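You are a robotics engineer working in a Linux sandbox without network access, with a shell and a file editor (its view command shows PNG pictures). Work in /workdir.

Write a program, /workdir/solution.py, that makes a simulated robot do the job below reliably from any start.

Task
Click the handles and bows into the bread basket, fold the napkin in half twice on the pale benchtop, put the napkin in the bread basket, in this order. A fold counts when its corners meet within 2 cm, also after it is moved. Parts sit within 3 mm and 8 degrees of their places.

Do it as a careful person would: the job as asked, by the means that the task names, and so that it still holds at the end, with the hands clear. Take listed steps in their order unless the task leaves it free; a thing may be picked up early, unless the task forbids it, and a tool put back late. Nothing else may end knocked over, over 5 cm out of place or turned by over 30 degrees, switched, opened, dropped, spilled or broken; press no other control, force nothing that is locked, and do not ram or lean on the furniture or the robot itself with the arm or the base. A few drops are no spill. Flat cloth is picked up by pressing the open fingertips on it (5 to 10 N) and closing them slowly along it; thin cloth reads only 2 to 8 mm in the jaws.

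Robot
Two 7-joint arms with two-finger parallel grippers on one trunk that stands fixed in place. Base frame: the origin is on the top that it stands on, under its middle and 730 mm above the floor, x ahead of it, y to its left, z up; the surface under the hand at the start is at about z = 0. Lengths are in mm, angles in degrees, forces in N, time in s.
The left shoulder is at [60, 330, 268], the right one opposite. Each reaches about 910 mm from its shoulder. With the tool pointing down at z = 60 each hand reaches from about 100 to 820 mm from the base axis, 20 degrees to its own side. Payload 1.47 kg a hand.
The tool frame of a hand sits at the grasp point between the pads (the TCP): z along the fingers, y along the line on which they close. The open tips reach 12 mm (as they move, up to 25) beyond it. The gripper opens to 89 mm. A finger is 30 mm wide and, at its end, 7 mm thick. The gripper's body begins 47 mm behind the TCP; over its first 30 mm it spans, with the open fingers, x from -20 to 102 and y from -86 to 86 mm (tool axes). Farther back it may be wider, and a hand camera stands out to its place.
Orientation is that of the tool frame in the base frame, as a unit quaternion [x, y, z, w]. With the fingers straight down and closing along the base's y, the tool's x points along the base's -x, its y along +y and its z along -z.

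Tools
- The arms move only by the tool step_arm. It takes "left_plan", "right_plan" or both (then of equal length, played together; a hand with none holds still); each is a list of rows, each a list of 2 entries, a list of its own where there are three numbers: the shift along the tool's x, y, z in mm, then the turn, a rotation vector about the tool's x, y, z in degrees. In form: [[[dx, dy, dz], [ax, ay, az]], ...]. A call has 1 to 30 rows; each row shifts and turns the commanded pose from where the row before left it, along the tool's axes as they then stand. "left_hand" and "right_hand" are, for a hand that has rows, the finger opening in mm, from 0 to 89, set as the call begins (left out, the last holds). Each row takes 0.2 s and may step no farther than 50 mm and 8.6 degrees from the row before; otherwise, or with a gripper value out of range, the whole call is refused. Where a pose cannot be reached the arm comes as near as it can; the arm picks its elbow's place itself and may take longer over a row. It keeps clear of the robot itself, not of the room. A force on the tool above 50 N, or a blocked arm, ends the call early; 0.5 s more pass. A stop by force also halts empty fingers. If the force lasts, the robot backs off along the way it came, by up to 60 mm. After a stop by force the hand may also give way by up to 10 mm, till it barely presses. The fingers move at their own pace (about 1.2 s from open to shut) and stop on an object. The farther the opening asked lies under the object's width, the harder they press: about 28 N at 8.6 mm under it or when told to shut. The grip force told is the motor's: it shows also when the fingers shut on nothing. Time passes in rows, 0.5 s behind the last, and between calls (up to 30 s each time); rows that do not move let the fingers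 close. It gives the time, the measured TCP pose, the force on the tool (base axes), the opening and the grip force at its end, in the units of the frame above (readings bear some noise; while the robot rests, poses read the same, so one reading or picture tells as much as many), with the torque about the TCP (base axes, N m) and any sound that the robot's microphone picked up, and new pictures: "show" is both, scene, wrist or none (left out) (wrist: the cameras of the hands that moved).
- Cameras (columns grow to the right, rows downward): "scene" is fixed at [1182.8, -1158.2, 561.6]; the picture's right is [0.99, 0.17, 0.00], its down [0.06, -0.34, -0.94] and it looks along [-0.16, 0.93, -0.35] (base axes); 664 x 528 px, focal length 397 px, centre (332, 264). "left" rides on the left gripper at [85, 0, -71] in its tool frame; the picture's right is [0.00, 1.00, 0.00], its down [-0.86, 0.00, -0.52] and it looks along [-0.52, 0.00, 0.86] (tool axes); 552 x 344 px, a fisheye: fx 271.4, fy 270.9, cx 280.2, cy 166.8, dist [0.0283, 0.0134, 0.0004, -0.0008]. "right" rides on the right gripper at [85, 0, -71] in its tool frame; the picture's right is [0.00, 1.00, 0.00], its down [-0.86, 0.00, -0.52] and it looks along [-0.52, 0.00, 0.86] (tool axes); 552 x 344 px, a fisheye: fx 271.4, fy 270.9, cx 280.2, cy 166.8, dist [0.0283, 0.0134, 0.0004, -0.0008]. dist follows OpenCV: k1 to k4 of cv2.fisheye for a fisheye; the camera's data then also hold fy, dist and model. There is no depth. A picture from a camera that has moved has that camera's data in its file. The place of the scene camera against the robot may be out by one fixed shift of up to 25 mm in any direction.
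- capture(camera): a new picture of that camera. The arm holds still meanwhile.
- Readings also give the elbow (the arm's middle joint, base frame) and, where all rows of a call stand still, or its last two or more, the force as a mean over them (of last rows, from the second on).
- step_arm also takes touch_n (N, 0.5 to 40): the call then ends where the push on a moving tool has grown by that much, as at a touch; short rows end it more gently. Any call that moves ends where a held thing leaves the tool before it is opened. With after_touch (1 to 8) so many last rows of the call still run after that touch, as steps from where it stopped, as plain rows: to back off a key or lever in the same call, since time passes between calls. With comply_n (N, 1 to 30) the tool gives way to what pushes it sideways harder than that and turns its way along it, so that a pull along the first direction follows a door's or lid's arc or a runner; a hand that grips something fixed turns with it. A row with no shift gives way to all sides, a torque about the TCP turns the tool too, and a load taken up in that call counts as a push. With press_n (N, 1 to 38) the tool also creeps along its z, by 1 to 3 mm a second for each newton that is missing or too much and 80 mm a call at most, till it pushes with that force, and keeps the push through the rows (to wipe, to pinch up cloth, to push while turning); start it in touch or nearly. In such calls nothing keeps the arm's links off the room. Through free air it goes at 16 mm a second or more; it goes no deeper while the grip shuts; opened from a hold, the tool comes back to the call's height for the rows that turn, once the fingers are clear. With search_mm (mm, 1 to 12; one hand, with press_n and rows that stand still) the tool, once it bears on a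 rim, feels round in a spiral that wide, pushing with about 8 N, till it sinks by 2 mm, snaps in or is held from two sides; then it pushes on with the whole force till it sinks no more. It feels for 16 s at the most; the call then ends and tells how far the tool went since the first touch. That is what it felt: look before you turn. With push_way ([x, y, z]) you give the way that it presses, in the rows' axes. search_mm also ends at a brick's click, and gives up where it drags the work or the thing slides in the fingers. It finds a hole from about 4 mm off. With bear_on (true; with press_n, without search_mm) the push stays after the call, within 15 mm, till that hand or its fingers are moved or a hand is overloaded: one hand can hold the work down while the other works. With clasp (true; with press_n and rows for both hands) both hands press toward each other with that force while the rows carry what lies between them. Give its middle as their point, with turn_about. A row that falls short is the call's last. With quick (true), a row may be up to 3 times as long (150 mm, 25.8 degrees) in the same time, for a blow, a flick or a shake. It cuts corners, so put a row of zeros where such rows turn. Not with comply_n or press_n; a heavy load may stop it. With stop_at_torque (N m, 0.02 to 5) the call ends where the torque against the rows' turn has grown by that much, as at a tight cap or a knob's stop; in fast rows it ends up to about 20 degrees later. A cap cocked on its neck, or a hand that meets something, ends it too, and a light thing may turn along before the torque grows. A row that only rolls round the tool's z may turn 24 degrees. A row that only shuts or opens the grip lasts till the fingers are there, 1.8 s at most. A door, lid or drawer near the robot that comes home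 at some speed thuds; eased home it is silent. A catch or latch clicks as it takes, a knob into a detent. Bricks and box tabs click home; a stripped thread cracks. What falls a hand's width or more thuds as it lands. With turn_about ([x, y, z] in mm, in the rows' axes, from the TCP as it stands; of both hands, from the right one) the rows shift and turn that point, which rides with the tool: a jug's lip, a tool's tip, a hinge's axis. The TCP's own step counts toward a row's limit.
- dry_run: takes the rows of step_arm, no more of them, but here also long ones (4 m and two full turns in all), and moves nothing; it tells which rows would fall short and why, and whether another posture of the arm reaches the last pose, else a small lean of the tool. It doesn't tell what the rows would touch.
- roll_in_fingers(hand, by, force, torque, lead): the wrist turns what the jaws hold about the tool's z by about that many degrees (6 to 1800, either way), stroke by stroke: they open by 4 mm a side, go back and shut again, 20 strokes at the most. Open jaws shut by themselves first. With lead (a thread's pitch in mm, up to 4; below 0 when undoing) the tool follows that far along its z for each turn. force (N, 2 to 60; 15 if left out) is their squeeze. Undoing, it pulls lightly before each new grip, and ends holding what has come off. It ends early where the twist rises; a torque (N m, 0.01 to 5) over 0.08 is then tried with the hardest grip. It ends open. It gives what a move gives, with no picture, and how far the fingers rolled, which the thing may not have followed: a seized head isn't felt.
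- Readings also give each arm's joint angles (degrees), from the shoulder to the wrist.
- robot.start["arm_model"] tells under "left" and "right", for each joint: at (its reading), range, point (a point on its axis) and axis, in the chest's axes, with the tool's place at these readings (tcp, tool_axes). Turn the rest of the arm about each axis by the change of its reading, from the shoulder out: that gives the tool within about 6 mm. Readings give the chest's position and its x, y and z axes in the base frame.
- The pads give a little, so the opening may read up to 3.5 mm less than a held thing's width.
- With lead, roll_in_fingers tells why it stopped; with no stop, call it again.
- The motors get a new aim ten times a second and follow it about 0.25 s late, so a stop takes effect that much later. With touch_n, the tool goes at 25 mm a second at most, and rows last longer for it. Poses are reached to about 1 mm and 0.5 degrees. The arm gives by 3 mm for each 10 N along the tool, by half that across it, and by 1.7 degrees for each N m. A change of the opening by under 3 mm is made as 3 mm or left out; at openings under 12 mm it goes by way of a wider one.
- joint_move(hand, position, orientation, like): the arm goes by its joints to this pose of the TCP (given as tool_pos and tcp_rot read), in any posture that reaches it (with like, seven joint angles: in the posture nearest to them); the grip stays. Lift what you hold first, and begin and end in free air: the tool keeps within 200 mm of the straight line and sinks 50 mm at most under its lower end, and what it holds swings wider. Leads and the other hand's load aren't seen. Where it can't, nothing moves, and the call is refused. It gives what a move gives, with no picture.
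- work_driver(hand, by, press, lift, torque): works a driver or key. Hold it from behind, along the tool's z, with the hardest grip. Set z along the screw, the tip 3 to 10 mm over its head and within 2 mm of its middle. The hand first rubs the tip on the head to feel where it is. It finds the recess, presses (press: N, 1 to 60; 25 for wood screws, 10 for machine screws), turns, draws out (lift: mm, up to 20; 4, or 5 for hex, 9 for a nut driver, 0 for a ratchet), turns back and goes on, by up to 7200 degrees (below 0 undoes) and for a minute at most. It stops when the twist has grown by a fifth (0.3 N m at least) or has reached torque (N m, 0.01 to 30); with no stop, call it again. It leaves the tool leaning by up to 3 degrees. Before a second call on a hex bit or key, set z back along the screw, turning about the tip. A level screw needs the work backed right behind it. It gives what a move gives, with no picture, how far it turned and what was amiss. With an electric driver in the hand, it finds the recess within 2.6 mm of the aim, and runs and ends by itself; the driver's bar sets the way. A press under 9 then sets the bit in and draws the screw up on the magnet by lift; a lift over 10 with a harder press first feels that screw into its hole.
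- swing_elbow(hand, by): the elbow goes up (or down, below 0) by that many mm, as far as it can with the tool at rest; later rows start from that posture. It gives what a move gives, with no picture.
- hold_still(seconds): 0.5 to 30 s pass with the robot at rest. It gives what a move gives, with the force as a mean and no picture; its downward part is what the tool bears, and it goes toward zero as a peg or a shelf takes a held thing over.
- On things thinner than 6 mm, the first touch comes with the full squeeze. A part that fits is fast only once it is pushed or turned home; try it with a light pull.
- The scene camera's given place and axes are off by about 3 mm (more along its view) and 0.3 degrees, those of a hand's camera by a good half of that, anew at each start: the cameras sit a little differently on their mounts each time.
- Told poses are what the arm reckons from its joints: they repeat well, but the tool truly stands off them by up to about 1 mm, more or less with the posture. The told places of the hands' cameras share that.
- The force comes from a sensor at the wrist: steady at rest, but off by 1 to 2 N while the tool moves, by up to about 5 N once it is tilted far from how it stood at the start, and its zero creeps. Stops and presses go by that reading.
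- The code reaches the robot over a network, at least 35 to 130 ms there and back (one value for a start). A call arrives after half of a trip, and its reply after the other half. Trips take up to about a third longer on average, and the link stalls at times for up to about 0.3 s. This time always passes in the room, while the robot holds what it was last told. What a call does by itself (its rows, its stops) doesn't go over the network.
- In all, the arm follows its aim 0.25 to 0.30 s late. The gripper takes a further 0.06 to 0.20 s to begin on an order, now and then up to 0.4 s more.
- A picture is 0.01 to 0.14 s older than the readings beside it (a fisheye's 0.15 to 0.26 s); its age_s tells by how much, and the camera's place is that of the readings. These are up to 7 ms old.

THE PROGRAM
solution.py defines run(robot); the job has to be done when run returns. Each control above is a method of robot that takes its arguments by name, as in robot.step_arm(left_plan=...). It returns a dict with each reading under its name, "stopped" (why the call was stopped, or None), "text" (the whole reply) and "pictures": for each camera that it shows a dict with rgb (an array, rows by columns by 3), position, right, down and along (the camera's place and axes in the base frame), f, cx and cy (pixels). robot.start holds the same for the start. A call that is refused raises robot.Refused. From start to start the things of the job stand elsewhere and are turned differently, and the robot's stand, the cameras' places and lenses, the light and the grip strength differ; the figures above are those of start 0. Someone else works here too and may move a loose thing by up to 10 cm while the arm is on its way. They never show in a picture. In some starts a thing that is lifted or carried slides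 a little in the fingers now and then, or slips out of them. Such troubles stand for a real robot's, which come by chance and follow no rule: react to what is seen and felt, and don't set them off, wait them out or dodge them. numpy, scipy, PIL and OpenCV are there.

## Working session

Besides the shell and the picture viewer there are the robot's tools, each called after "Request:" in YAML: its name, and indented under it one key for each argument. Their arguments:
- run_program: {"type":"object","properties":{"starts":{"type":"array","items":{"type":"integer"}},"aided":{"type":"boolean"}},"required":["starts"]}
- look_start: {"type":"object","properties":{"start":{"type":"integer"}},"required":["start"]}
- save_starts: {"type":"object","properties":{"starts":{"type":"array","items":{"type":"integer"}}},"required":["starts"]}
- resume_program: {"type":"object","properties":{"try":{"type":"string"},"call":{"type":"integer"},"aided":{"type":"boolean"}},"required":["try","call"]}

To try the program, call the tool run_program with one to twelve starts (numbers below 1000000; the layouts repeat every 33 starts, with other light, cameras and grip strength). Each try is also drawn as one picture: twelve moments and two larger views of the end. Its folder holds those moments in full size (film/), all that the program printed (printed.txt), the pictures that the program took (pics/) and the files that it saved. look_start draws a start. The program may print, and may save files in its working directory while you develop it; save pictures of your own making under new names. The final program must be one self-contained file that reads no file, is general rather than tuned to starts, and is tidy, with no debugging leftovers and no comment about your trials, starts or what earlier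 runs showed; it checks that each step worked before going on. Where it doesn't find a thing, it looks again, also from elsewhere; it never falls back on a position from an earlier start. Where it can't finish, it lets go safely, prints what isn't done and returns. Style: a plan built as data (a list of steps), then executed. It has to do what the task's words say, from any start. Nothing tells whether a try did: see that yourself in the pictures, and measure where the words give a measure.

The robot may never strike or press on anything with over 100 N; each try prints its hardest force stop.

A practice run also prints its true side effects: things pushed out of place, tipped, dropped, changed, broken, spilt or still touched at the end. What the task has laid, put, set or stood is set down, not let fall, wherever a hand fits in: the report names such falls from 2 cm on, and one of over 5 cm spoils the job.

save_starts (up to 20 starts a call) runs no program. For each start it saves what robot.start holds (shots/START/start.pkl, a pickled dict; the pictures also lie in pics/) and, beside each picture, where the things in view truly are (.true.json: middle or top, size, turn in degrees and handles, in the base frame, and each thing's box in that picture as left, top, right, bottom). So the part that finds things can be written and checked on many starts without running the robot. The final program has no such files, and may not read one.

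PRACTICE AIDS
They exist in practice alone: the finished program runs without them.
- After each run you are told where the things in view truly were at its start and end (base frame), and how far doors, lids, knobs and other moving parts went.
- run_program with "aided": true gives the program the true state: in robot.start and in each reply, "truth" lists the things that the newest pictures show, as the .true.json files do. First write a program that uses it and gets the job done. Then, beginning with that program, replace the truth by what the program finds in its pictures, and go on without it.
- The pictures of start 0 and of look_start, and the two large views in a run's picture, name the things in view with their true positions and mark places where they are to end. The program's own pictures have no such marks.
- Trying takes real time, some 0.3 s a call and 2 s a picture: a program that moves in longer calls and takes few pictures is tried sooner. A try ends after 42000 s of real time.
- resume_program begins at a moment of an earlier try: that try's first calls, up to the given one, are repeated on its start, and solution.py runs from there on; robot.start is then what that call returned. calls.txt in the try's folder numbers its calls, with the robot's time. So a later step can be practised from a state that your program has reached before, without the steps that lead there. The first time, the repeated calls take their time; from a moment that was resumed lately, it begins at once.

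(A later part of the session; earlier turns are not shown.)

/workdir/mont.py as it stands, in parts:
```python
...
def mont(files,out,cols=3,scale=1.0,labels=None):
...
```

View /workdir/runs/140_start213/film.png

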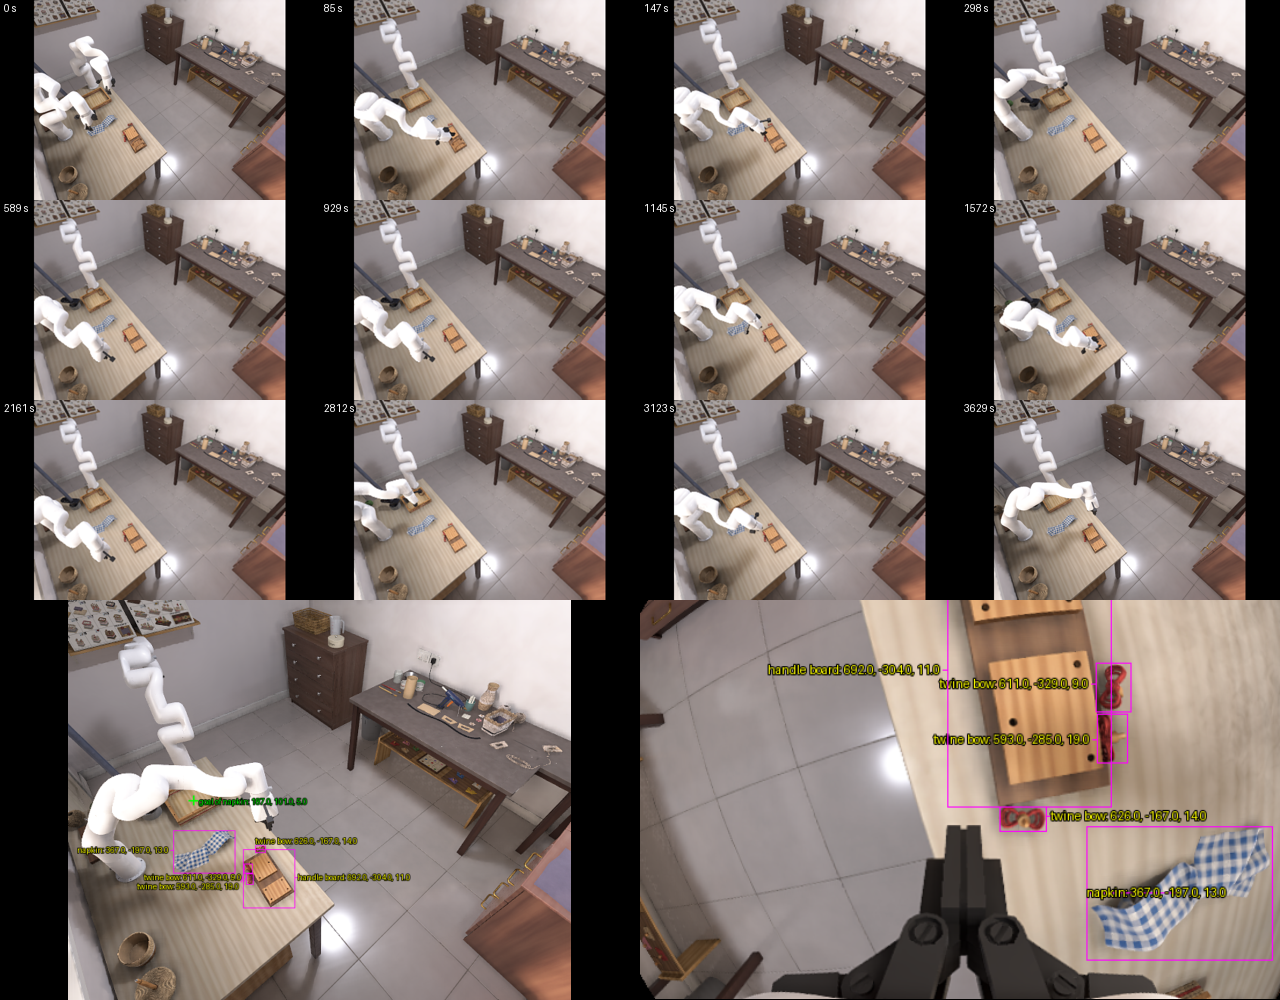

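View /workdir/runs/140_start225/film.png

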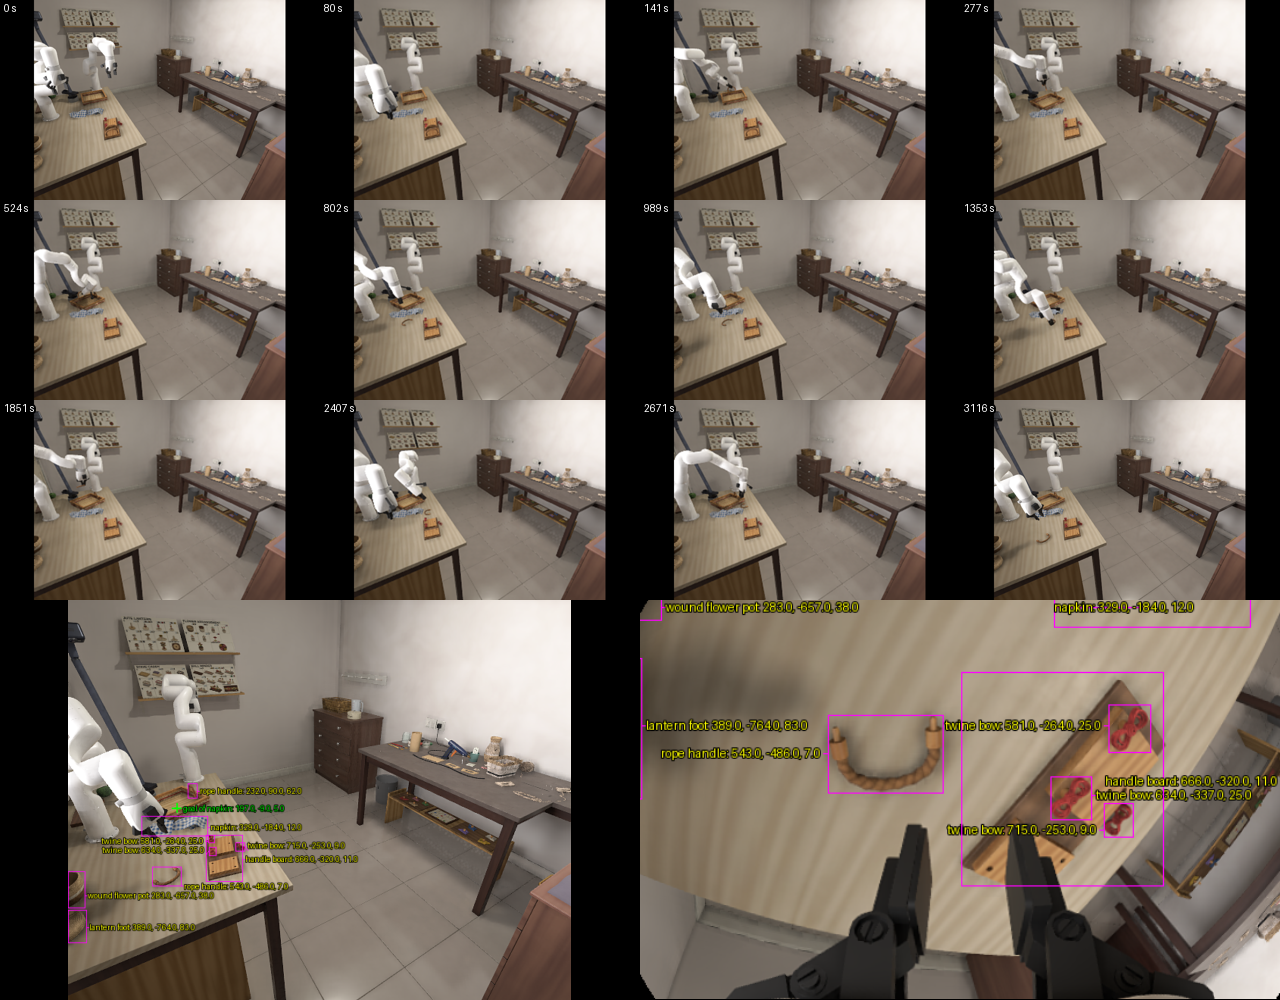

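View /workdir/runs/140_start228/film.png

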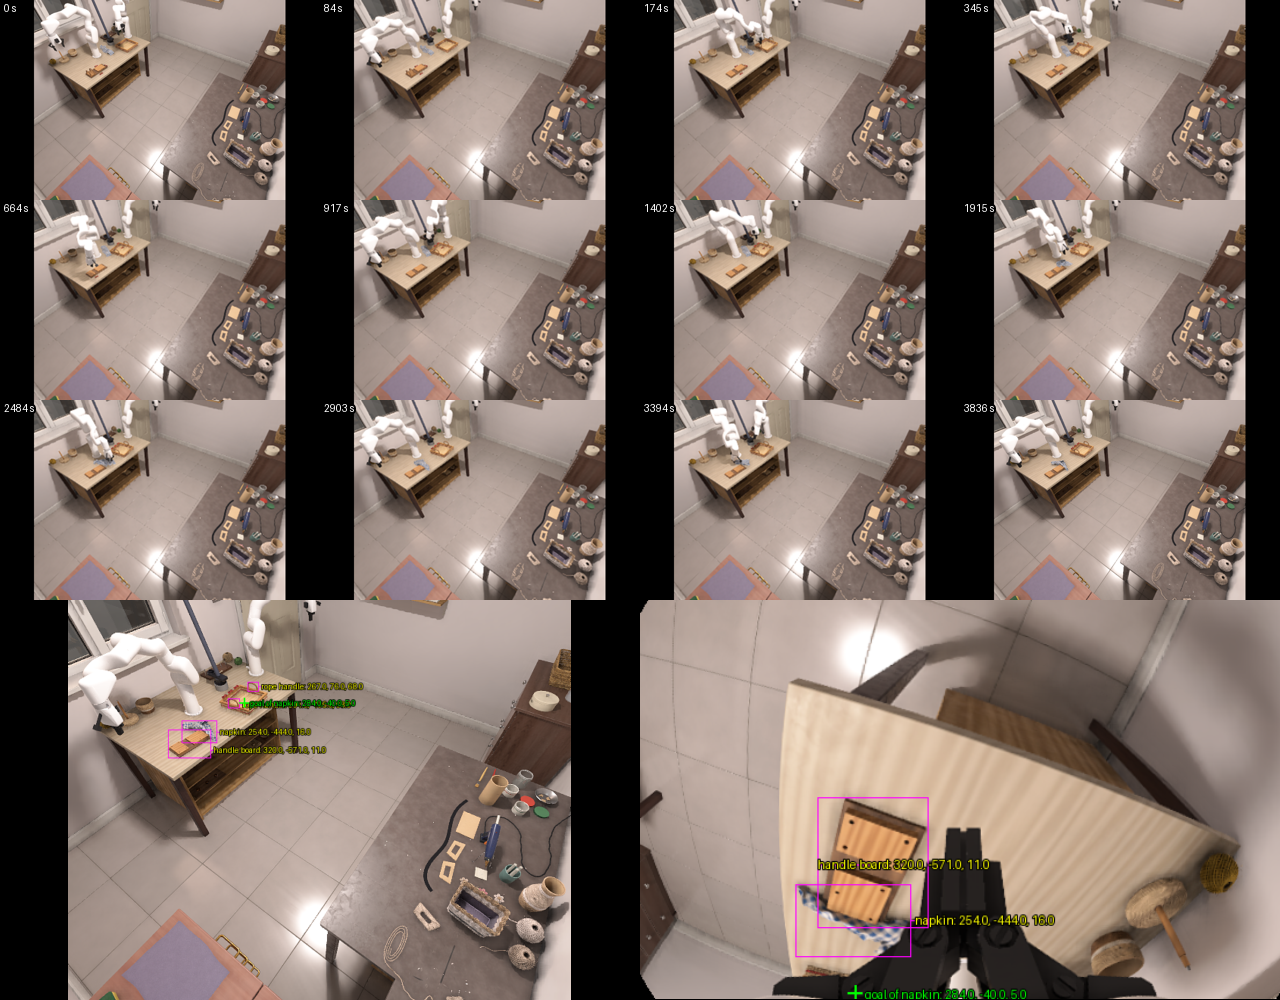

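```bash
cd /workdir; ls runs/140_start225/pics | grep png | head -70 | tr '\n' ' '; echo; ls runs/140_start213/pics | grep png | head -90 | tr '\n' ' '; cat mont.py; sed -n 1,260p src/c_arm.py
```

```text
000_left.png 000_right.png 000_scene.png 005_right.png 009_right.png 013_right.png 017_right.png 021_right.png 023_right.png 027_right.png 031_right.png 035_right.png 040_left.png 044_left.png 048_left.png 053_right.png 070_right.png 072_right.png 076_right.png 1002_right.png 1004_right.png 1006_right.png 1021_left.png 1023_left.png 1026_left.png 1033_left.png 1047_left.png 1049_left.png 1051_left.png 1054_left.png 1057_left.png 1059_left.png 1061_left.png 1085_right.png 1087_right.png 1090_right.png 1092_right.png 1095_right.png 1097_right.png 1099_right.png 1124_right.png 1126_right.png 1129_right.png 1131_right.png 1134_right.png 1136_right.png 1138_right.png 113_right.png 1164_right.png 1167_right.png 1169_right.png 116_right.png 1172_right.png 1175_right.png 1177_right.png 1179_right.png 1194_right.png 1196_right.png 1202_right.png 1215_right.png 1229_right.png 1231_right.png 1233_right.png 1235_right.png 1238_right.png 1241_right.png 1244_right.png 1269_right.png 1272_right.png 1274_right.png 
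000_left.png 000_right.png 000_scene.png 005_right.png 009_right.png 013_right.png 016_right.png 020_right.png 022_right.png 026_right.png 030_right.png 034_right.png 039_left.png 043_left.png 047_left.png 052_right.png 069_right.png 071_right.png 078_right.png 094_right.png 1001_right.png 1003_right.png 1005_right.png 1007_right.png 1011_right.png 1014_right.png 1016_right.png 1019_right.png 1023_left.png 1025_left.png 1027_left.png 1029_left.png 1034_right.png 1036_right.png 1038_right.png 1041_right.png 1045_left.png 1047_left.png 1049_left.png 1052_left.png 1056_right.png 1058_right.png 1060_right.png 1062_right.png 1066_right.png 1068_right.png 1070_right.png 1073_right.png 1076_right.png 1078_right.png 1080_right.png 1084_right.png 1088_right.png 1090_right.png 1092_right.png 1095_right.png 1098_right.png 109_right.png 1100_right.png 1102_right.png 1104_right.png 1107_right.png 1110_right.png 1112_right.png 1115_right.png 1117_right.png 1120_right.png 1122_right.png 1126_right.png 1128_right.png 112_right.png 1130_right.png 1132_right.png 1136_left.png 1139_left.png 1141_left.png 1143_left.png 1147_right.png 1149_right.png 1151_right.png 1154_right.png 1158_left.png 115_right.png 1160_left.png 1163_left.png 1165_left.png 1169_left.png 1171_left.png 1173_left.png 1175_left.png import sys,cv2,numpy as np
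def mont(files,out,cols=3,scale=1.0,labels=None):
    ims=[cv2.imread(f) if isinstance(f,str) else f for f in files]
    ims=[cv2.resize(i,None,fx=scale,fy=scale,interpolation=cv2.INTER_CUBIC if scale>1 else cv2.INTER_AREA) if scale!=1 else i.copy() for i in ims]
    h=max(i.shape[0] for i in ims); w=max(i.shape[1] for i in ims)
    rows=(len(ims)+cols-1)//cols
    M=np.zeros((rows*h,cols*w,3),np.uint8)
    for k,i in enumerate(ims):
        if i.ndim==2: i=cv2.cvtColor(i,cv2.COLOR_GRAY2BGR)
        l=labels[k] if labels else (files[k][-28:] if isinstance(files[k],str) else str(k))
        cv2.putText(i,l,(4,14),0,0.45,(0,255,255),1)
        M[k//cols*h:k//cols*h+i.shape[0],k%cols*w:k%cols*w+i.shape[1]]=i
    cv2.imwrite(out,M)
if __name__=='__main__':
    mont(sys.argv[4:],sys.argv[1],int(sys.argv[2]),float(sys.argv[3]))
# ---------------------------------------------------------------- arms

STILL = [[0, 0, 0], [0, 0, 0]]
PATIENCE = 4100           # the time after which nothing is tried anew
WIDE = 89                 # the full opening
EMPTY = 0.6               # jaws that read less hold nothing
WRIST = 247               # from the TCP back to the wrist's last bend
TRAVEL_Z = 190            # height of the TCP above which nothing on the bench is in the way
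LOW_TRAVEL_Z = 150        # the same where the arm can't get that high
BENCH_DEPTH = 800
WALL_GAP = 90             # what joints keep from the wall behind the bench
CLUTTER = 560, 360        # the depth from which, and the height up to which, they keep off what stands along that wall
SIGHT = 18                # how far the middle of a hand's clear view leans from the fingers' way
PARK_YAW = {"left": -15, "right": 200}      # from the bench's length
DETOURS = [(0, 0), (25, 0), (-25, 0), (0, -20), (50, 0), (-50, 0)]      # of the first two joints, where the straight way isn't free
POST = np.array([[0, 0, 30, 55], [0, 0, 100, 55]] + [[-0.27 * z, 0, 100 + z, 45] for z in range(75, 500, 75)])
HAND = np.array([[0, 0, -110, 42], [0, 45, -65, 25], [0, -45, -65, 25], [78, 0, -80, 38], [0, 0, 0, 25]])


def between(*poses):
    """The poses with others put in between, so that no step is long."""
    steps = [poses[0]]
    for a, b in zip(poses, poses[1:]):
        spin = turn_of(a.R.T @ b.R)
        count = int(max(norm(b.p - a.p) / 130, norm(spin) / 50)) + 1
        steps += [Pose(a.p + (b.p - a.p) * i / count, a.R @ turn(spin * i / count)) for i in range(1, count)] + [b]
    return steps


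def gap(balls, others):
    """The least room between two sets of balls, given as rows of x, y, z and radius."""
    return (norm(balls[:, None, :3] - others[:, :3]) - balls[:, None, 3] - others[:, 3]).min()


def cylinder(radius, *heights):
    return np.array([radius * way(angle) + z * UP for angle in range(0, 360, 30) for z in heights])


def in_a_row(*shifts):
    return [(shift, 0) for shift in shifts]


def tip_depth(opening):
    """How far the fingertips reach beyond the TCP."""
    return float(np.interp(opening, [0, 15, 30, 45, 55, 70, 89], [24.6, 25.4, 25, 23.7, 22.1, 18.9, 12.6]))


@functools.cache
def hand_points(opening):
    """Points on the hand's outside in the tool frame, from the fingertips back to the wrist."""
    half, tip = opening / 2, tip_depth(opening)
    edge = [(15, half, tip), (15, half + 7.5, tip), (15, half + 7.5, tip - 8), (15, half + 8, tip - 16), (15, half + 9, tip - 26),
            (15, half + 12, tip - 37), (15, half + 19, tip - 46), (15, half + 28, tip - 58),
            (20, 56 + opening / 3, -47), (20, 25, -47), (20, 56 + opening / 3, -80)]
    fingers = [(x * a, y * b, z) for x, y, z in edge for a in (-1, -0.5, 0, 0.5, 1) for b in (-1, 1)]
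    camera = [(x, y, z) for x in (45, 60, 75, 90, 102) for y in (-22, 0, 22) for z in (-47, -90)]
    return np.vstack([fingers, camera, cylinder(42, -100, -125, -150, -175, -200)])


class Box(NamedTuple):
    pose: Pose
    half: tuple

    def distance(self, points):
        beyond = np.abs(self.pose.to_own(points)) - self.half
        return norm(np.maximum(beyond, 0)) + np.minimum(beyond.max(-1), 0)


def room(pose, opening, boxes):
    """How far the hand keeps from some boxes."""
    points = pose.to_base(hand_points(opening))
    return min((box.distance(points).min() for box in boxes if apart(box.pose.p, pose.p) < 400), default=np.inf)


class Arm:
    """The readings and the kinematics of one arm."""

    def __init__(self, rig, name, model, chest):
        self.rig, self.name, self.side = rig, name, 1 if name == "left" else -1
        self.parked = self.stays = False      # stays: it holds something where it is while the other arm works
        self.hang = 0                         # how far what it holds reaches below the fingertips
        self.mount = level([0, 0, 0], 0)      # where its camera truly sits, in the camera's told frame
        self.rest, self.limits = np.radians(model["at"]), np.radians(model["range"])
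        self.points, self.axes = chest.to_base(model["point"]), unit(model["axis"]) @ chest.R.T
        self.tool = chest.carrying(Pose(model["tcp"], Rotation.from_matrix(np.transpose(model["tool_axes"])).as_matrix()))
        self.base, self.sense = at_height(self.points[0], 0), np.sign(self.axes[0, 2])

    def read(self, what):
        return self.rig.reply[f"{self.name}_{what}"]

    @property
    def pose(self):
        return Pose(np.array(self.read("tool_pos")), Rotation.from_quat(self.read("tcp_rot")).as_matrix())

    @property
    def opening(self):
        return self.read("opening")

    @property
    def joints(self):
        return np.radians(self.read("joint angles"))

    @property
    def force(self):
        return np.array(self.rig.reply.get(f"{self.name}_mean force") or self.read("ft_force"))

    def chain(self, q):
        """The tool's pose and the joints' points and axes at these joint angles (radians)."""
        R, t, points, axes = np.eye(3), np.zeros(3), np.empty((7, 3)), np.empty((7, 3))
        for i, vector in enumerate(self.axes * (q - self.rest)[:, None]):
            points[i], axes[i] = R @ self.points[i] + t, R @ self.axes[i]
            R = R @ cv2.Rodrigues(vector)[0]
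            t = points[i] - R @ self.points[i]
        return Pose(t, R).carrying(self.tool), points, axes

    def balls(self, q):
        """Balls that stand for the arm, from its foot to its hand."""
        tool, points, _ = self.chain(q)
        shoulder, elbow, wrist = points[1], points[3], points[4]
        centres = [self.base + 40 * UP, self.base + 150 * UP, shoulder, (shoulder + elbow) / 2, elbow,
                   (2 * elbow + wrist) / 3, (elbow + 2 * wrist) / 3, wrist, points[6], *tool.to_base(HAND[:, :3])]
        return np.c_[centres, [78, 78, 100, 125, 110, 55, 55, 55, 55, *HAND[:, 3]]]

    def solve(self, pose, q):
        """The joint angles that lead from q to a pose; None where it is out of reach that way."""
        low, high = self.limits[:, 0] + 0.1, self.limits[:, 1] - 0.1
        low[3] = 0.72
        for _ in range(20):
            tool, points, axes = self.chain(q)
            error = np.r_[pose.p - tool.p, 200 * cv2.Rodrigues(pose.R @ tool.R.T)[0].ravel()]
            if np.abs(error).max() < 1:
                return q
            ease = np.array([1, 1, 0.3, 1, 1, 1, 1])
            for _ in range(2):
                J = np.vstack([np.cross(axes, tool.p - points).T, 200 * axes.T]) * ease
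                step = ease * (J.T @ np.linalg.solve(J @ J.T + 100 * np.eye(6), error))
                ease = ease * ~((q <= low) & (step < 0) | (q >= high) & (step > 0))
            q = np.clip(q + step / max(1, np.abs(step).max() / 0.6), low, high)
        return None

    def seeds(self, pose):
        """Rough postures for a pose, elbow up: the wrist as usual and, close by, turned over."""
        wrist = pose.p - WRIST * pose.R[:, 2] - self.base
        roll = heading(wrist) - heading(pose.R[:, 1]) - 90
        yield np.radians([self.sense * heading(wrist), 5, 0, 105, 0, 65, self.sense * wrap(roll)])
        for side in (1, -1) if norm(wrist[:2]) < 300 else ():
            yield np.radians([self.sense * heading(wrist), -20, 0, 150, 160 * side, -50,
                              self.sense * wrap(roll + 180) + 15 * side])

    def posture(self, *poses):
        """The strain of going through these poses in the easiest posture, and the joint angles at each."""
        best = np.inf, None
        for q in self.seeds(poses[0]):
            path, stops, least = [], [], 50
            for pose in between(*poses):
                q = self.solve(pose, q)
                least = min(least, -np.inf if q is None else self.rig.leeway(self, q))
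                if least < 0:
                    break
                path.append(q)
                stops += [q] * any(pose is given for given in poses)
            else:
                _, lift, swivel, elbow, twist, wrist, roll = np.degrees(path).T
                strain = ((np.minimum(0, lift + 45) / 15) ** 2 + (swivel / 50) ** 2 + ((elbow - 100) / 52) ** 4 + (twist / 100) ** 2
                          + (np.maximum(0, 35 - abs(wrist)) / 15) ** 2 + (roll / 135) ** 4).max() + ((50 - least) / 13) ** 2
                strain += self.rig.flip_cost * (wrist[0] < 0)
                if strain < best[0]:
                    best = strain, stops
        return best

    def strain(self, *poses):
        return self.posture(*poses)[0]

    def above(self, *poses):
        """The pose in free air from which the hand comes down to these poses."""
        overs = [poses[0].lifted_to(max(poses[0].p[2], z)) for z in (TRAVEL_Z + self.hang, TRAVEL_Z, LOW_TRAVEL_Z)]
        return next((over for over in overs if np.isfinite(self.strain(over, *poses))), overs[-1])

    def easiest(self, p, yaw):
        """The pose at a place with the tips leant outward or inward as far as eases the arm."""
        across = np.cross(unit(at_height(p, 0) - self.base), UP)
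        poses = {lean: Pose(p, turn(lean * across) @ pointing(yaw)) for lean in (0, 14, 28, 42, -14, -28)}
        return poses[min(poses, key=lambda lean: self.strain(poses[lean]) + (lean / 25) ** 2)]


class Rig:
    """Moves the two arms and keeps the newest readings."""

    def __init__(self, robot):
        self.robot, self.reply, self.bench = robot, robot.start, None
        self.boxes, self.snapped = [], False      # what stands on the bench; whether a click has been heard
        self.looks, self.vain_looks = [], []      # the targets and headings of this try's looks, and of those of failed tries
        self.flip_cost = 0                        # of turning a wrist over, which takes room from the other hand
        self.losses = []                          # the places under the hands when things left them, the latest first
        chest = Pose(np.array(robot.start["chest position"]), np.transpose(robot.start["chest axes"]))
        self.arms = [Arm(self, name, robot.start["arm_model"][name], chest) for name in ("left", "right")]

    @property
    def fell_short(self):
        return "hand out of reach" in self.reply["text"]

    @property
    def is_late(self):
        return self.reply["t"] > PATIENCE

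    def other(self, arm):
        return self.arms[1 - self.arms.index(arm)]

    def call(self, control, **args):
        try:
            self.reply = getattr(self.robot, control)(**args)
        except self.robot.Refused as refusal:
            raise Setback(f"{control} was refused: {refusal}") from None
        self.snapped |= "heard: snap" in self.reply["text"]
        if "left the tool" in str(self.reply["stopped"]):
            self.losses[:0] = [at_height(arm.pose.p, 0) for arm in self.arms if not arm.parked]
        return self.reply

    def clearance(self, arm, q):
        """How far a posture keeps from the other arm as that stands."""
        other = self.other(arm)
        return gap(arm.balls(q)[2:], other.balls(other.joints)[2:])

    def leeway(self, arm, q):
        """How far a posture keeps from the other arm's foot; below zero also where it would touch anything else."""
        balls = arm.balls(q)
        _, depth, z = self.bench.to_own(balls[4:, :3]).T
        if depth.max() > BENCH_DEPTH - WALL_GAP or ((depth > CLUTTER[0]) & (z < CLUTTER[1])).any():
            return -1
        low = balls[4:9][balls[4:9, 2] - balls[4:9, 3] < 110]
        if len(low) and min([(low[:, 2] - low[:, 3]).min()] + [(box.distance(low[:, :3]) - low[:, 3]).min() for box in self.boxes]) < 15:
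            return -1
        other = self.other(arm)
        if other.stays and self.clearance(arm, q) < 10:
            return -1
        if gap(balls[4:], POST) < 0 or gap(balls[7:], balls[:3]) < -10:
            return -1
        return gap(balls[4:], balls[:3] + np.r_[other.base - arm.base, 0])

    def strain(self, paths):
        """The strain of taking one arm or both along their poses, in step."""
        total, shapes = 0, []
        for arm, poses in paths.items():
            strain, stops = arm.posture(*poses)
            if stops is None:
                return np.inf
            total += strain
            shapes.append([arm.balls(q) for q in stops + [(a + b) / 2 for a, b in zip(stops, stops[1:])]])
        least = min(map(gap, *shapes)) if len(shapes) == 2 else np.inf
        return total + (max(0, 25 - least) / 15) ** 2 if least > -5 else np.inf

    def rows(self, paths, stride, swing):
        """The rows that take each arm along its poses, all arms in step."""
        plans = {arm: [] for arm in paths}
        now = {arm: arm.pose for arm in paths}
        for goals in zip(*paths.values()):
            legs = {arm: (goal.p - now[arm].p, turn_of(now[arm].R.T @ goal.R)) for arm, goal in zip(paths, goals)}
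            count = max(int(max(norm(shift) / stride, norm(spin) / swing)) + 1 for shift, spin in legs.values())
            for (arm, (shift, spin)), goal in zip(legs.items(), goals):
                for i in range(count):
```

```bash
cd /workdir; python3 - <<'P'
import glob,os
from mont import mont
for s,lo,hi in ((225,66,215),(213,66,260)):
    fs=sorted((f for f in glob.glob(f'runs/140_start{s}/pics/*.png') if lo<=int(os.path.basename(f).split('_')[0])<=hi),key=lambda f:int(os.path.basename(f).split('_')[0]))
    print(len(fs),[os.path.basename(f)[:-4] for f in fs])
    if len(fs)>24: fs=fs[:4]+fs[4::max(1,(len(fs)-4)//20+1)]
    mont(fs[:24],f'v/r140_{s}.png',4,0.7,[os.path.basename(f) for f in fs[:24]])
P
sed -n '76,150p' runs/140_start225/calls.txt | awk '{printf "%s:%s:%s ",$1,$2,substr($4,1,4)}'; sed -n 260,520p src/c_arm.py
```

```text
14 ['070_right', '072_right', '076_right', '113_right', '116_right', '143_right', '145_right', '148_right', '150_right', '154_right', '169_right', '184_right', '186_right', '189_right']
52 ['069_right', '071_right', '078_right', '094_right', '109_right', '112_right', '115_right', '140_right', '144_right', '146_right', '148_right', '151_right', '155_right', '157_right', '159_right', '161_right', '165_right', '167_right', '169_right', '174_right', '176_right', '178_right', '180_right', '184_right', '186_right', '188_right', '190_right', '193_right', '195_right', '199_right', '201_right', '204_right', '208_right', '210_right', '212_right', '215_right', '218_right', '221_right', '223_right', '229_left', '231_left', '233_left', '235_left', '240_right', '242_right', '244_right', '246_right', '251_left', '253_left', '255_left', '257_left', '260_left']
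76:144.9:step 77:147.0:step 78:148.3:step 79:149.7:step 80:151.1:step 81:152.9:step 82:155.6:step 83:157.4:step 84:158.8:step 85:160.3:step 86:161.8:step 87:165.5:join 88:166.5:step 89:166.6:capt 90:168.1:step 91:168.2:capt 92:174.5:join 93:174.6:dry_ 94:175.6:step 95:177.1:step 96:178.2:step 97:180.6:step 98:183.3:step 99:184.9:step 100:186.6:step 101:193.3:join 102:195.9:join 103:196.0:dry_ 104:197.2:step 105:198.5:step 106:199.6:step 107:201.8:step 108:203.9:step 109:205.8:step 110:207.5:step 111:210.1:join 112:213.4:join 113:214.4:step 114:214.6:capt 115:216.2:step 116:216.3:capt 117:218.4:join 118:219.5:step 119:219.6:capt 120:221.1:step 121:221.2:capt 122:226.5:join 123:227.9:step 124:228.1:capt 125:234.4:join 126:234.6:dry_ 127:236.2:step 128:237.7:step 129:238.8:step 130:245.5:step 131:246.3:step 132:248.0:step 133:249.7:step 134:251.3:step 135:256.4:join 136:257.5:step 137:257.6:capt 138:260.6:join 139:260.7:dry_ 140:262.3:step 141:263.8:step 142:265.0:step 143:267.3:step 144:268.8:step 145:270.6:step 146:272.3:step 147:274.5:join 148:277.1:join 149:278.1:step 150:278.2:capt                 for i in range(count):
                    own = shift @ now[arm].R @ turn(spin * i / count)
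                    plans[arm].append([(own / count).tolist(), (spin / count).tolist()])
                now[arm] = goal
        return plans

    def play(self, plans, opening=None, **options):
        """Runs rows; tells why they were stopped, if they were."""
        for first in range(0, max(map(len, plans.values())), 30):
            args = {f"{arm.name}_plan": rows[first:first + 30] for arm, rows in plans.items()}
            if opening is not None:
                args.update({f"{arm.name}_hand": float(opening) for arm in plans})
            for arm in plans:
                arm.parked = False
            if self.call("step_arm", **args, **options)["stopped"] or self.fell_short:
                break
        return self.reply["stopped"]

    def glide_all(self, paths, stride=35, swing=8, **options):
        plans = self.rows(paths, stride, swing)
        return self.play({arm: rows + [STILL] for arm, rows in plans.items()}, **options)

    def glide(self, arm, *poses, **options):
        return self.glide_all({arm: poses}, **options)

    def reach(self, arm, *poses, **options):
        """Glides through free air and makes sure that the tool arrives."""
        stopped = self.glide(arm, *poses, **options)
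        if not stopped and norm(arm.pose.p - poses[-1].p) > 1.2:
            stopped = self.glide(arm, poses[-1])
        if stopped or norm(arm.pose.p - poses[-1].p) > 5:
            raise Setback(f"the {arm.name} hand did not get to its place: {stopped or 'out of reach'}")

    def wait(self, arm, rows=1, **options):
        return self.play({arm: [STILL] * rows}, **options)

    def can_glide(self, paths):
        plans = self.rows(paths, 4000, 360)
        text = self.robot.dry_run(**{f"{arm.name}_plan": rows for arm, rows in plans.items()})["text"]
        return "fall short" not in text

    def rise(self, arm):
        """Takes the hand straight up, clear of all that stands on the bench."""
        if arm.pose.p[2] < LOW_TRAVEL_Z - 5:
            self.glide(arm, arm.above(arm.pose))

    def swing_to(self, arm, pose, *onward):
        """Goes by the joints to a pose in free air, in a posture that suits the onward poses too."""
        stops = arm.posture(pose, *onward)[1]
        if stops is None or self.clearance(arm, stops[0]) < min(-10, self.clearance(arm, arm.joints)):
            raise Setback(f"the {arm.name} hand can't reach {pose.p.round()}")
        self.rise(arm)
        if self.sags(arm, stops[0]):
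            self.glide(arm, arm.pose.shifted(100 * UP))
        arm.parked = False
        if arm.opening > EMPTY and arm.read("gripper_force") > 5:
            self.swing_in(arm, stops[0])
        for _ in range(6):
            if self.swing(arm, pose, stops[0]) or not any(self.swing(arm, arm.chain(q)[0], q) for q in self.stopovers(arm, stops[0])):
                break
        if norm(arm.pose.p - pose.p) > 10:
            raise Setback(f"the {arm.name} arm finds no way to {pose.p.round()}")

    def sags(self, arm, q):
        """Whether the hand, going to a posture by the joints, would sink onto something on the bench."""
        rooms = [room(arm.chain(step)[0], round(arm.opening), self.boxes) for step in np.linspace(arm.joints, q, 24)]
        return min(rooms) < min(12, rooms[0], rooms[-1])

    def swing(self, arm, pose, q):
        """One move by the joints; tells whether the way was free and the robot took it on."""
        if min(self.clearance(arm, step) for step in np.linspace(arm.joints, q, 12)[1:]) < min(-10, self.clearance(arm, arm.joints)):
            return False
        if self.sags(arm, q):
            return False
        try:
            self.call("joint_move", hand=arm.name, position=pose.p.tolist(),
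                      orientation=Rotation.from_matrix(pose.R).as_quat().tolist(), like=np.degrees(q).tolist())
        except Setback:
            return False
        if self.reply["stopped"]:
            raise Setback(f"the {arm.name} arm was held up: {self.reply['stopped']}")
        return True

    def swing_in(self, arm, goal):
        """Goes part of the way to a goal inside the arc that leads there, so that nothing is carried along the bench's edge."""
        q = min(np.linspace(arm.joints, goal, 9)[2:-2], key=lambda q: self.bench.to_own(arm.chain(q)[0].p)[1])
        tool = arm.chain(q)[0]
        for short in np.array([220, 180, 140]) - self.bench.to_own(tool.p)[1]:
            pose = tool.shifted(short * self.bench.R[:, 1])
            stop = arm.solve(pose, q) if short > 40 and apart(tool.p, arm.pose.p) > 60 else None
            if stop is not None and self.leeway(arm, stop) > 20 and self.swing(arm, pose, stop):
                return

    def stopovers(self, arm, goal):
        """Yields postures, safe to go to, on the way to a goal; first those from which the rest of the way is free too."""
        start = arm.joints
        least = min(0, self.clearance(arm, start), self.clearance(arm, goal) - 1)

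        def free(a, b):
            return np.abs(b - a).max() > 0.2 and all(self.leeway(arm, q) > 0 and arm.chain(q)[0].p[2] > LOW_TRAVEL_Z - 10
                                                     and self.clearance(arm, q) > least for q in np.linspace(a, b, 9)[1:])

        partway = [start + share * (goal - start) * np.isin(range(7), joints)
                   for joints, share in itertools.product(([5], [4, 6], [0, 1, 2, 3], range(7)), (1, 0.5))]
        aside = [q + np.radians(np.pad(detour, (0, 5))) for detour in DETOURS for q in partway]
        aside.sort(key=lambda q: max(arm.chain(q)[0].p[2], 2 * TRAVEL_Z))
        yield from (q for q in aside if free(start, q) and free(q, goal))
        yield from (q for q in partway if free(start, q))

    def park(self, arm):
        """Swings the arm out along the bench, away from the work."""
        if not arm.parked and not arm.stays:
            yaw = heading(self.bench.R[:, 0]) + PARK_YAW[arm.name]
            pose = Pose(arm.base + 590 * way(yaw) + 280 * UP, pointing(yaw + 180))
            try:
                self.swing_to(arm, pose)
            except Setback:
                self.draw_apart()
                self.swing_to(arm, pose)
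            arm.parked = True

    def draw_apart(self):
        """Glides each free hand a little way up and off the other arm."""
        for arm in self.arms:
            poses = [arm.pose.shifted(130 * way(yaw) + 50 * UP) for yaw in range(0, 360, 45)]
            ends = [(pose, arm.solve(pose, arm.joints)) for pose in poses if not arm.stays and not arm.parked]
            for _, pose in cheapest((-self.clearance(arm, q), pose) for pose, q in ends if q is not None and self.leeway(arm, q) > 0)[:1]:
                self.rise(arm)
                self.glide(arm, pose.lifted_to(max(pose.p[2], arm.pose.p[2])))

    def travel(self, arm, *poses):
        """Brings the hand over the first of some poses, at a height where it touches nothing."""
        self.park(self.other(arm))
        self.swing_to(arm, arm.above(*poses), *poses)

    def try_travel(self, arm, *poses, onward=()):
        """Travels, if the arm can and then also gets through the poses; tells whether it did."""
        try:
            self.park(self.other(arm))
            stays, self.other(arm).stays = self.other(arm).stays, False
            try:
                self.swing_to(arm, arm.above(*poses), *poses, *onward)
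            finally:
                self.other(arm).stays = stays
        except Setback:
            return False
        return self.can_glide({arm: poses})

    def begin_try(self, again):
        """After a setback, things are looked at from other sides than before."""
        self.looks, self.vain_looks = [], (self.vain_looks + self.looks) * again

    def see(self, arm):
        return View(self.robot.capture(camera=arm.name)["pictures"][arm.name], arm.opening, arm.mount)

    def look(self, target, distance, shifts=((0, 0),), arms=None, yaws=range(0, 360, 30)):
        """Views of a target from the easiest pose, with the camera shifted sideways and ahead by each of some amounts."""
        options = []
        for arm, yaw, slant in itertools.product(arms or self.arms, yaws, (0, 15, 30, 45)):
            R = pointing(yaw, slant - SIGHT)
            eye = target + distance * (np.cos(np.radians(slant)) * UP - np.sin(np.radians(slant)) * way(yaw))
            poses = [Pose(eye - R @ CAMERA.p + aside * R[:, 1] + ahead * way(yaw), R) for aside, ahead in shifts]
            if min(room(pose, 0, self.boxes) for pose in poses) < 20:
                continue
            moving = 0.3 * (arm.parked and not self.other(arm).parked) + norm(turn_of(arm.pose.R.T @ R)) / 600
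            stale = sum(apart(p, target) < 40 and abs(wrap(yaw - tried)) < 50 for p, tried in self.vain_looks)
            options.append((arm.strain(*poses) + (slant / 22) ** 2 + moving + 3 * stale, arm, yaw, poses))
        for _, arm, yaw, poses in cheapest(options)[:6]:
            with contextlib.suppress(Setback):
                self.travel(arm, *poses)
                self.looks.append((target, yaw))
                views = []
                for pose in poses:
                    self.reach(arm, pose, opening=0)
                    views.append(self.see(arm))
                return views
        raise Setback(f"no hand can look at {target.round()}")
```

View /workdir/v/r140_225.png

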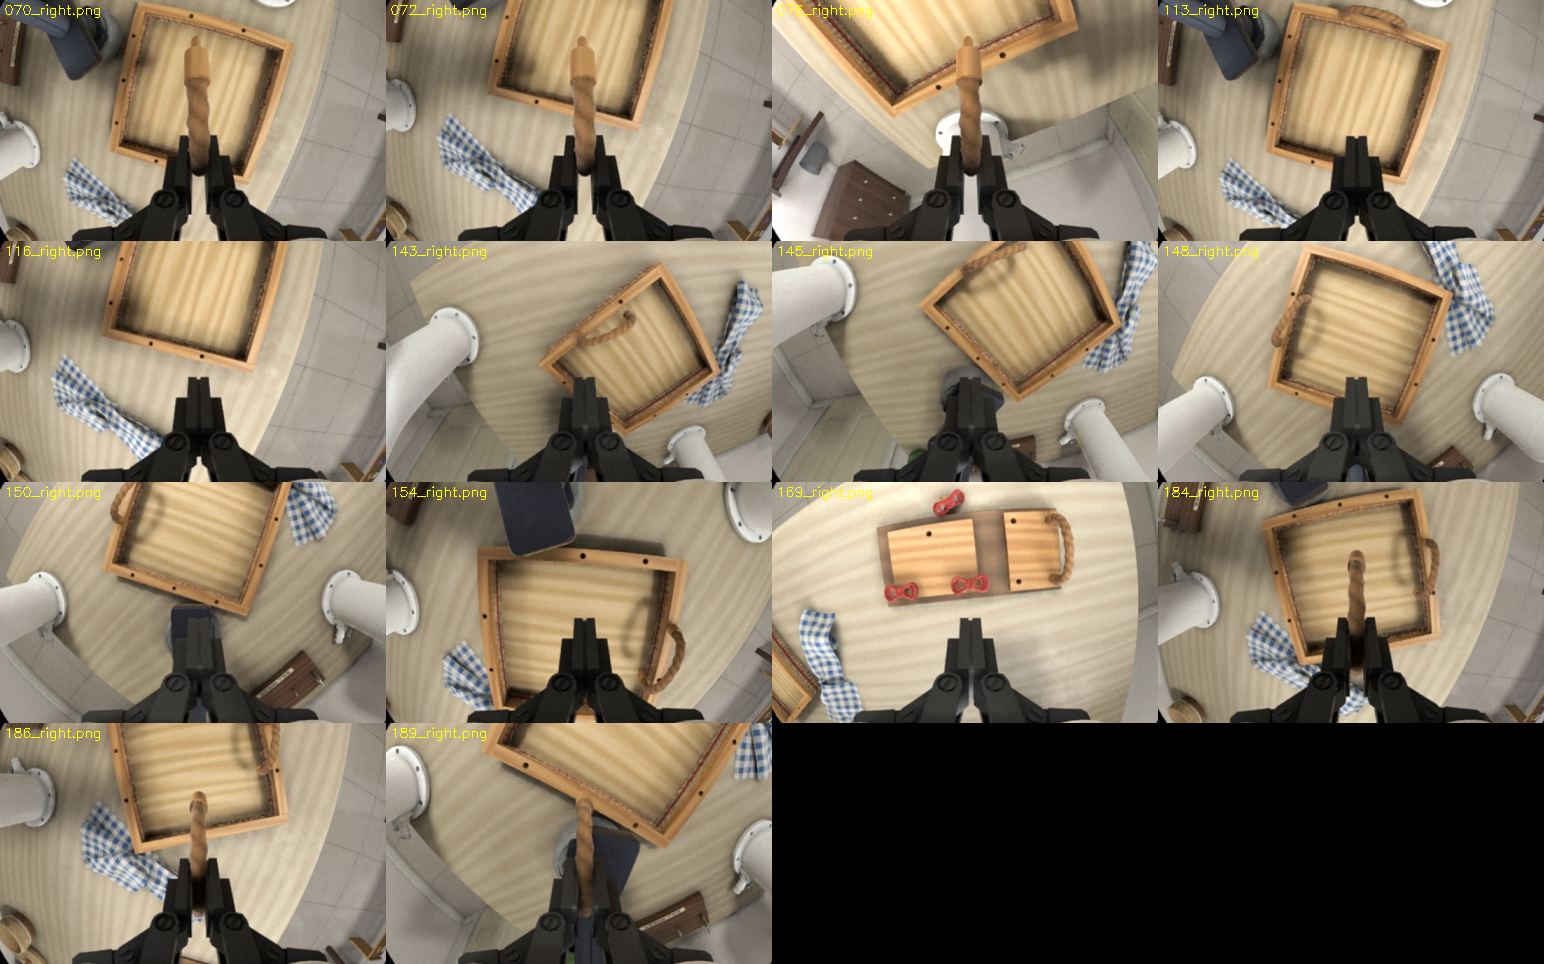

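View /workdir/v/r140_213.png

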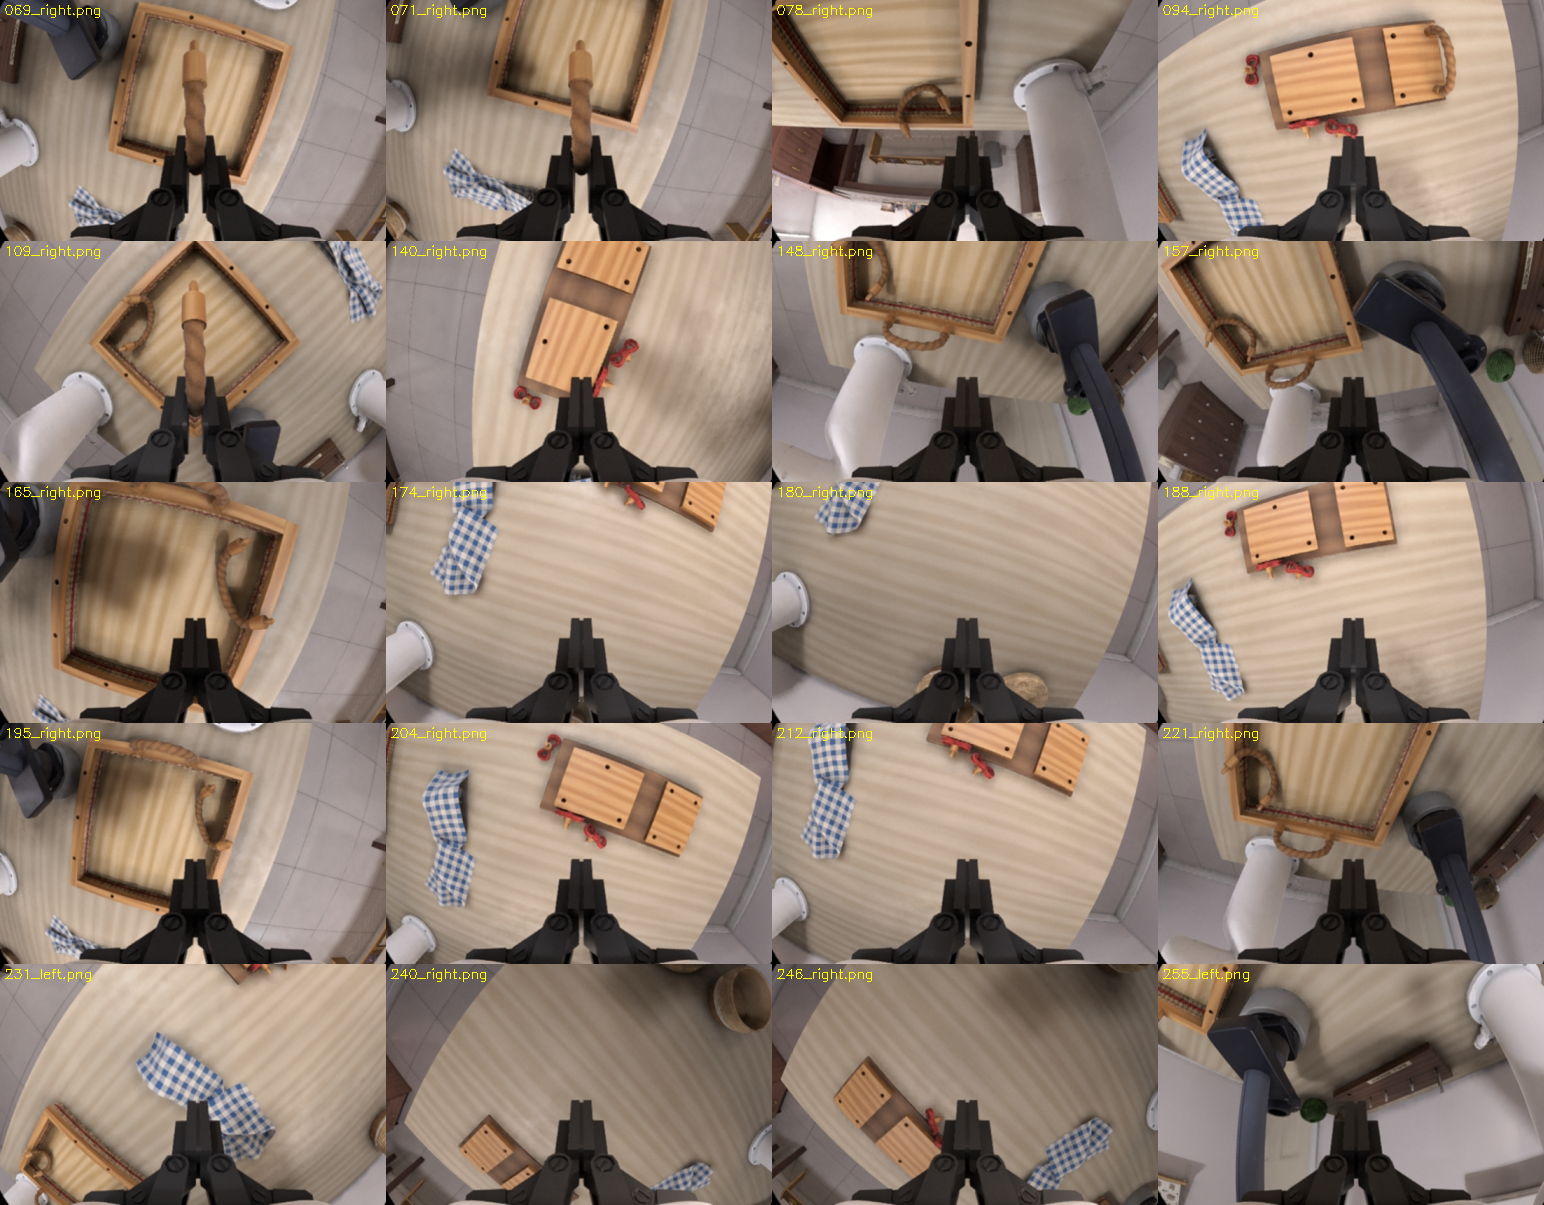

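```bash
cd /workdir; printf 'def run(robot):\n    print("t", robot.start["t"])\n' > dev/noop.py; ./mk.sh dev/noop.py; grep -n "def handle_at" -B40 -A75 src/g_bow.py
```

```text
checked
85-        labels, count = ndimage.label(cv2.dilate(red.astype(np.uint8), np.ones((3, 3)), iterations=int(1500 / view.eye.p[2])))
86-        for label in range(1, count + 1):
87-            points = view.on_level(np.argwhere(red & (labels == label))[:, ::-1], 15)
88-            distance = norm(points.mean(0) - view.eye.p)
89-            if distance < 700 and len(points) * (distance / view.focal[0]) ** 2 > 150:
90-                parts = min(3, 1 + int(np.ptp(points, axis=0).max() / 65))      # bows that touch in the picture
91-                middles = cluster.vq.kmeans(points, parts, seed=0)[0]
92-                spots += [(view.eye.p, middle) for middle in middles]
93-    tried, fits, found = [], [], []
94-    for (eye, p), (other_eye, other_p) in itertools.combinations(spots, 2):
95-        if norm(eye - other_eye) > 30 and apart(p, other_p) < 45:
96-            p, miss = meeting(np.array([eye, other_eye]), [p, other_p])
97-            if miss < 5 and -10 < p[2] < 80 and all(norm(p - known) > 12 for known in tried):
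98-                tried.append(p)
99-                fits.append(bow_at(views, p))
100-    for pose, match in sorted(fits, key=lambda fit: -fit[1]):
101-        if match > 230 and all(norm(pose.p - bow.p) > 35 for bow in found):
102-            found.append(settled(pose, 0, 66, 90, 180))
103-    return found
104-
105-
106-def arch_edges():
107-    """The edges of a handle that lies with its top toward y."""
108-    rope = [((40, 34.5, 0) * way(angle) + (0, -8, 7), unit((34.5, 40, 0) * way(angle)), 5.3) for angle in range(3, 180, 6)]
109-    feet = [((x, y, 7), way(0), radius) for x in (-40, 40) for y, radius in ((-10, 7), (-14, 7), (-18, 7), (-26, 3.5), (-30, 3.5))]
110-    ends = [((x, -33, 7), way(90), 0) for x in (-41, -39, 39, 41)]
111-    return np.array([(*p + side * radius * normal, *-side * normal, 1, -0.5 * (radius == 5.3))
112-                     for p, normal, radius in rope + feet + ends for side in ((1, -1) if radius else (-1,))])
113-
114-
115-ARCH_EDGES = arch_edges()
116-ARCH = np.array([(x, y, z) for x in (-47, 47) for y, z in ((-7, 0), (7, 0), (0, -11), (-5, 54), (5, 54))])
117-HANDLE_REST = 93      # the tilt at which a handle lies
118-ON_ITS_SIDE = Pose(np.array([0, -22, 7]), turn([-90, 0, 0]))      # a handle, in the frame of its edges
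119-
120-
121-def lies_flat(handle):
122-    return handle.p[2] < 10 and abs(tilt(handle.R[:, 2]) - HANDLE_REST) < 0.1
123-
124-
125:def handle_at(views, flat):
126-    """The pose of a handle that lies near a level pose, maybe aslant, and how well it suits the views."""
127-    def fit(x):
128-        for step in (4, 2):
129-            best = optimize.minimize(lambda x: -agreement(views, ARCH_EDGES, turned(flat, x[3:]).shifted(x[:3]), step), x,
130-                                     method="Nelder-Mead", options=dict(initial_simplex=x + 2 * step * np.eye(7, 6), maxfev=400))
131-            x = best.x
132-        return turned(flat, x[3:]).shifted(x[:3]), -best.fun
133-
134-    fits = [fit(np.r_[z * UP, 0, 0, 0]) for z in (0, 12, 24)]
135-    if 0.25 < max(score for _, score in fits) < 0.45:
136-        fits += [fit(np.r_[16 * UP, 25 * way(yaw)]) for yaw in range(0, 360, 60)]
137-    pose, score = max(fits, key=lambda found: found[1])
138-    handle = settled(pose.carrying(ON_ITS_SIDE), HANDLE_REST)
139-    sunk = max(0, -handle.to_base(ARCH)[:, 2].min())
140-    return handle.lifted_to(7.5) if lies_flat(handle) else handle.shifted(sunk * UP), score
141-
142-
143-def swung(handle, angle):
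144-    return handle.carrying(level([40, 0, 0], angle)).carrying(level([-40, 0, 0], 0))
145-
146-
147-def swing_of(view, handle):
148-    """How far a handle has swung from a pose about the foot that it is held by; zero unless the view shows it clearly."""
149-    scores = {angle: agreement([view], ARCH_EDGES, swung(handle, angle).carrying(ON_ITS_SIDE.inverse()), 1.5) for angle in range(-40, 41)}
150-    angle = max(scores, key=scores.get)
151-    return angle if abs(angle) > 3 and scores[angle] > max(0.18, scores[0] + 0.1) else 0
152-
153-
```

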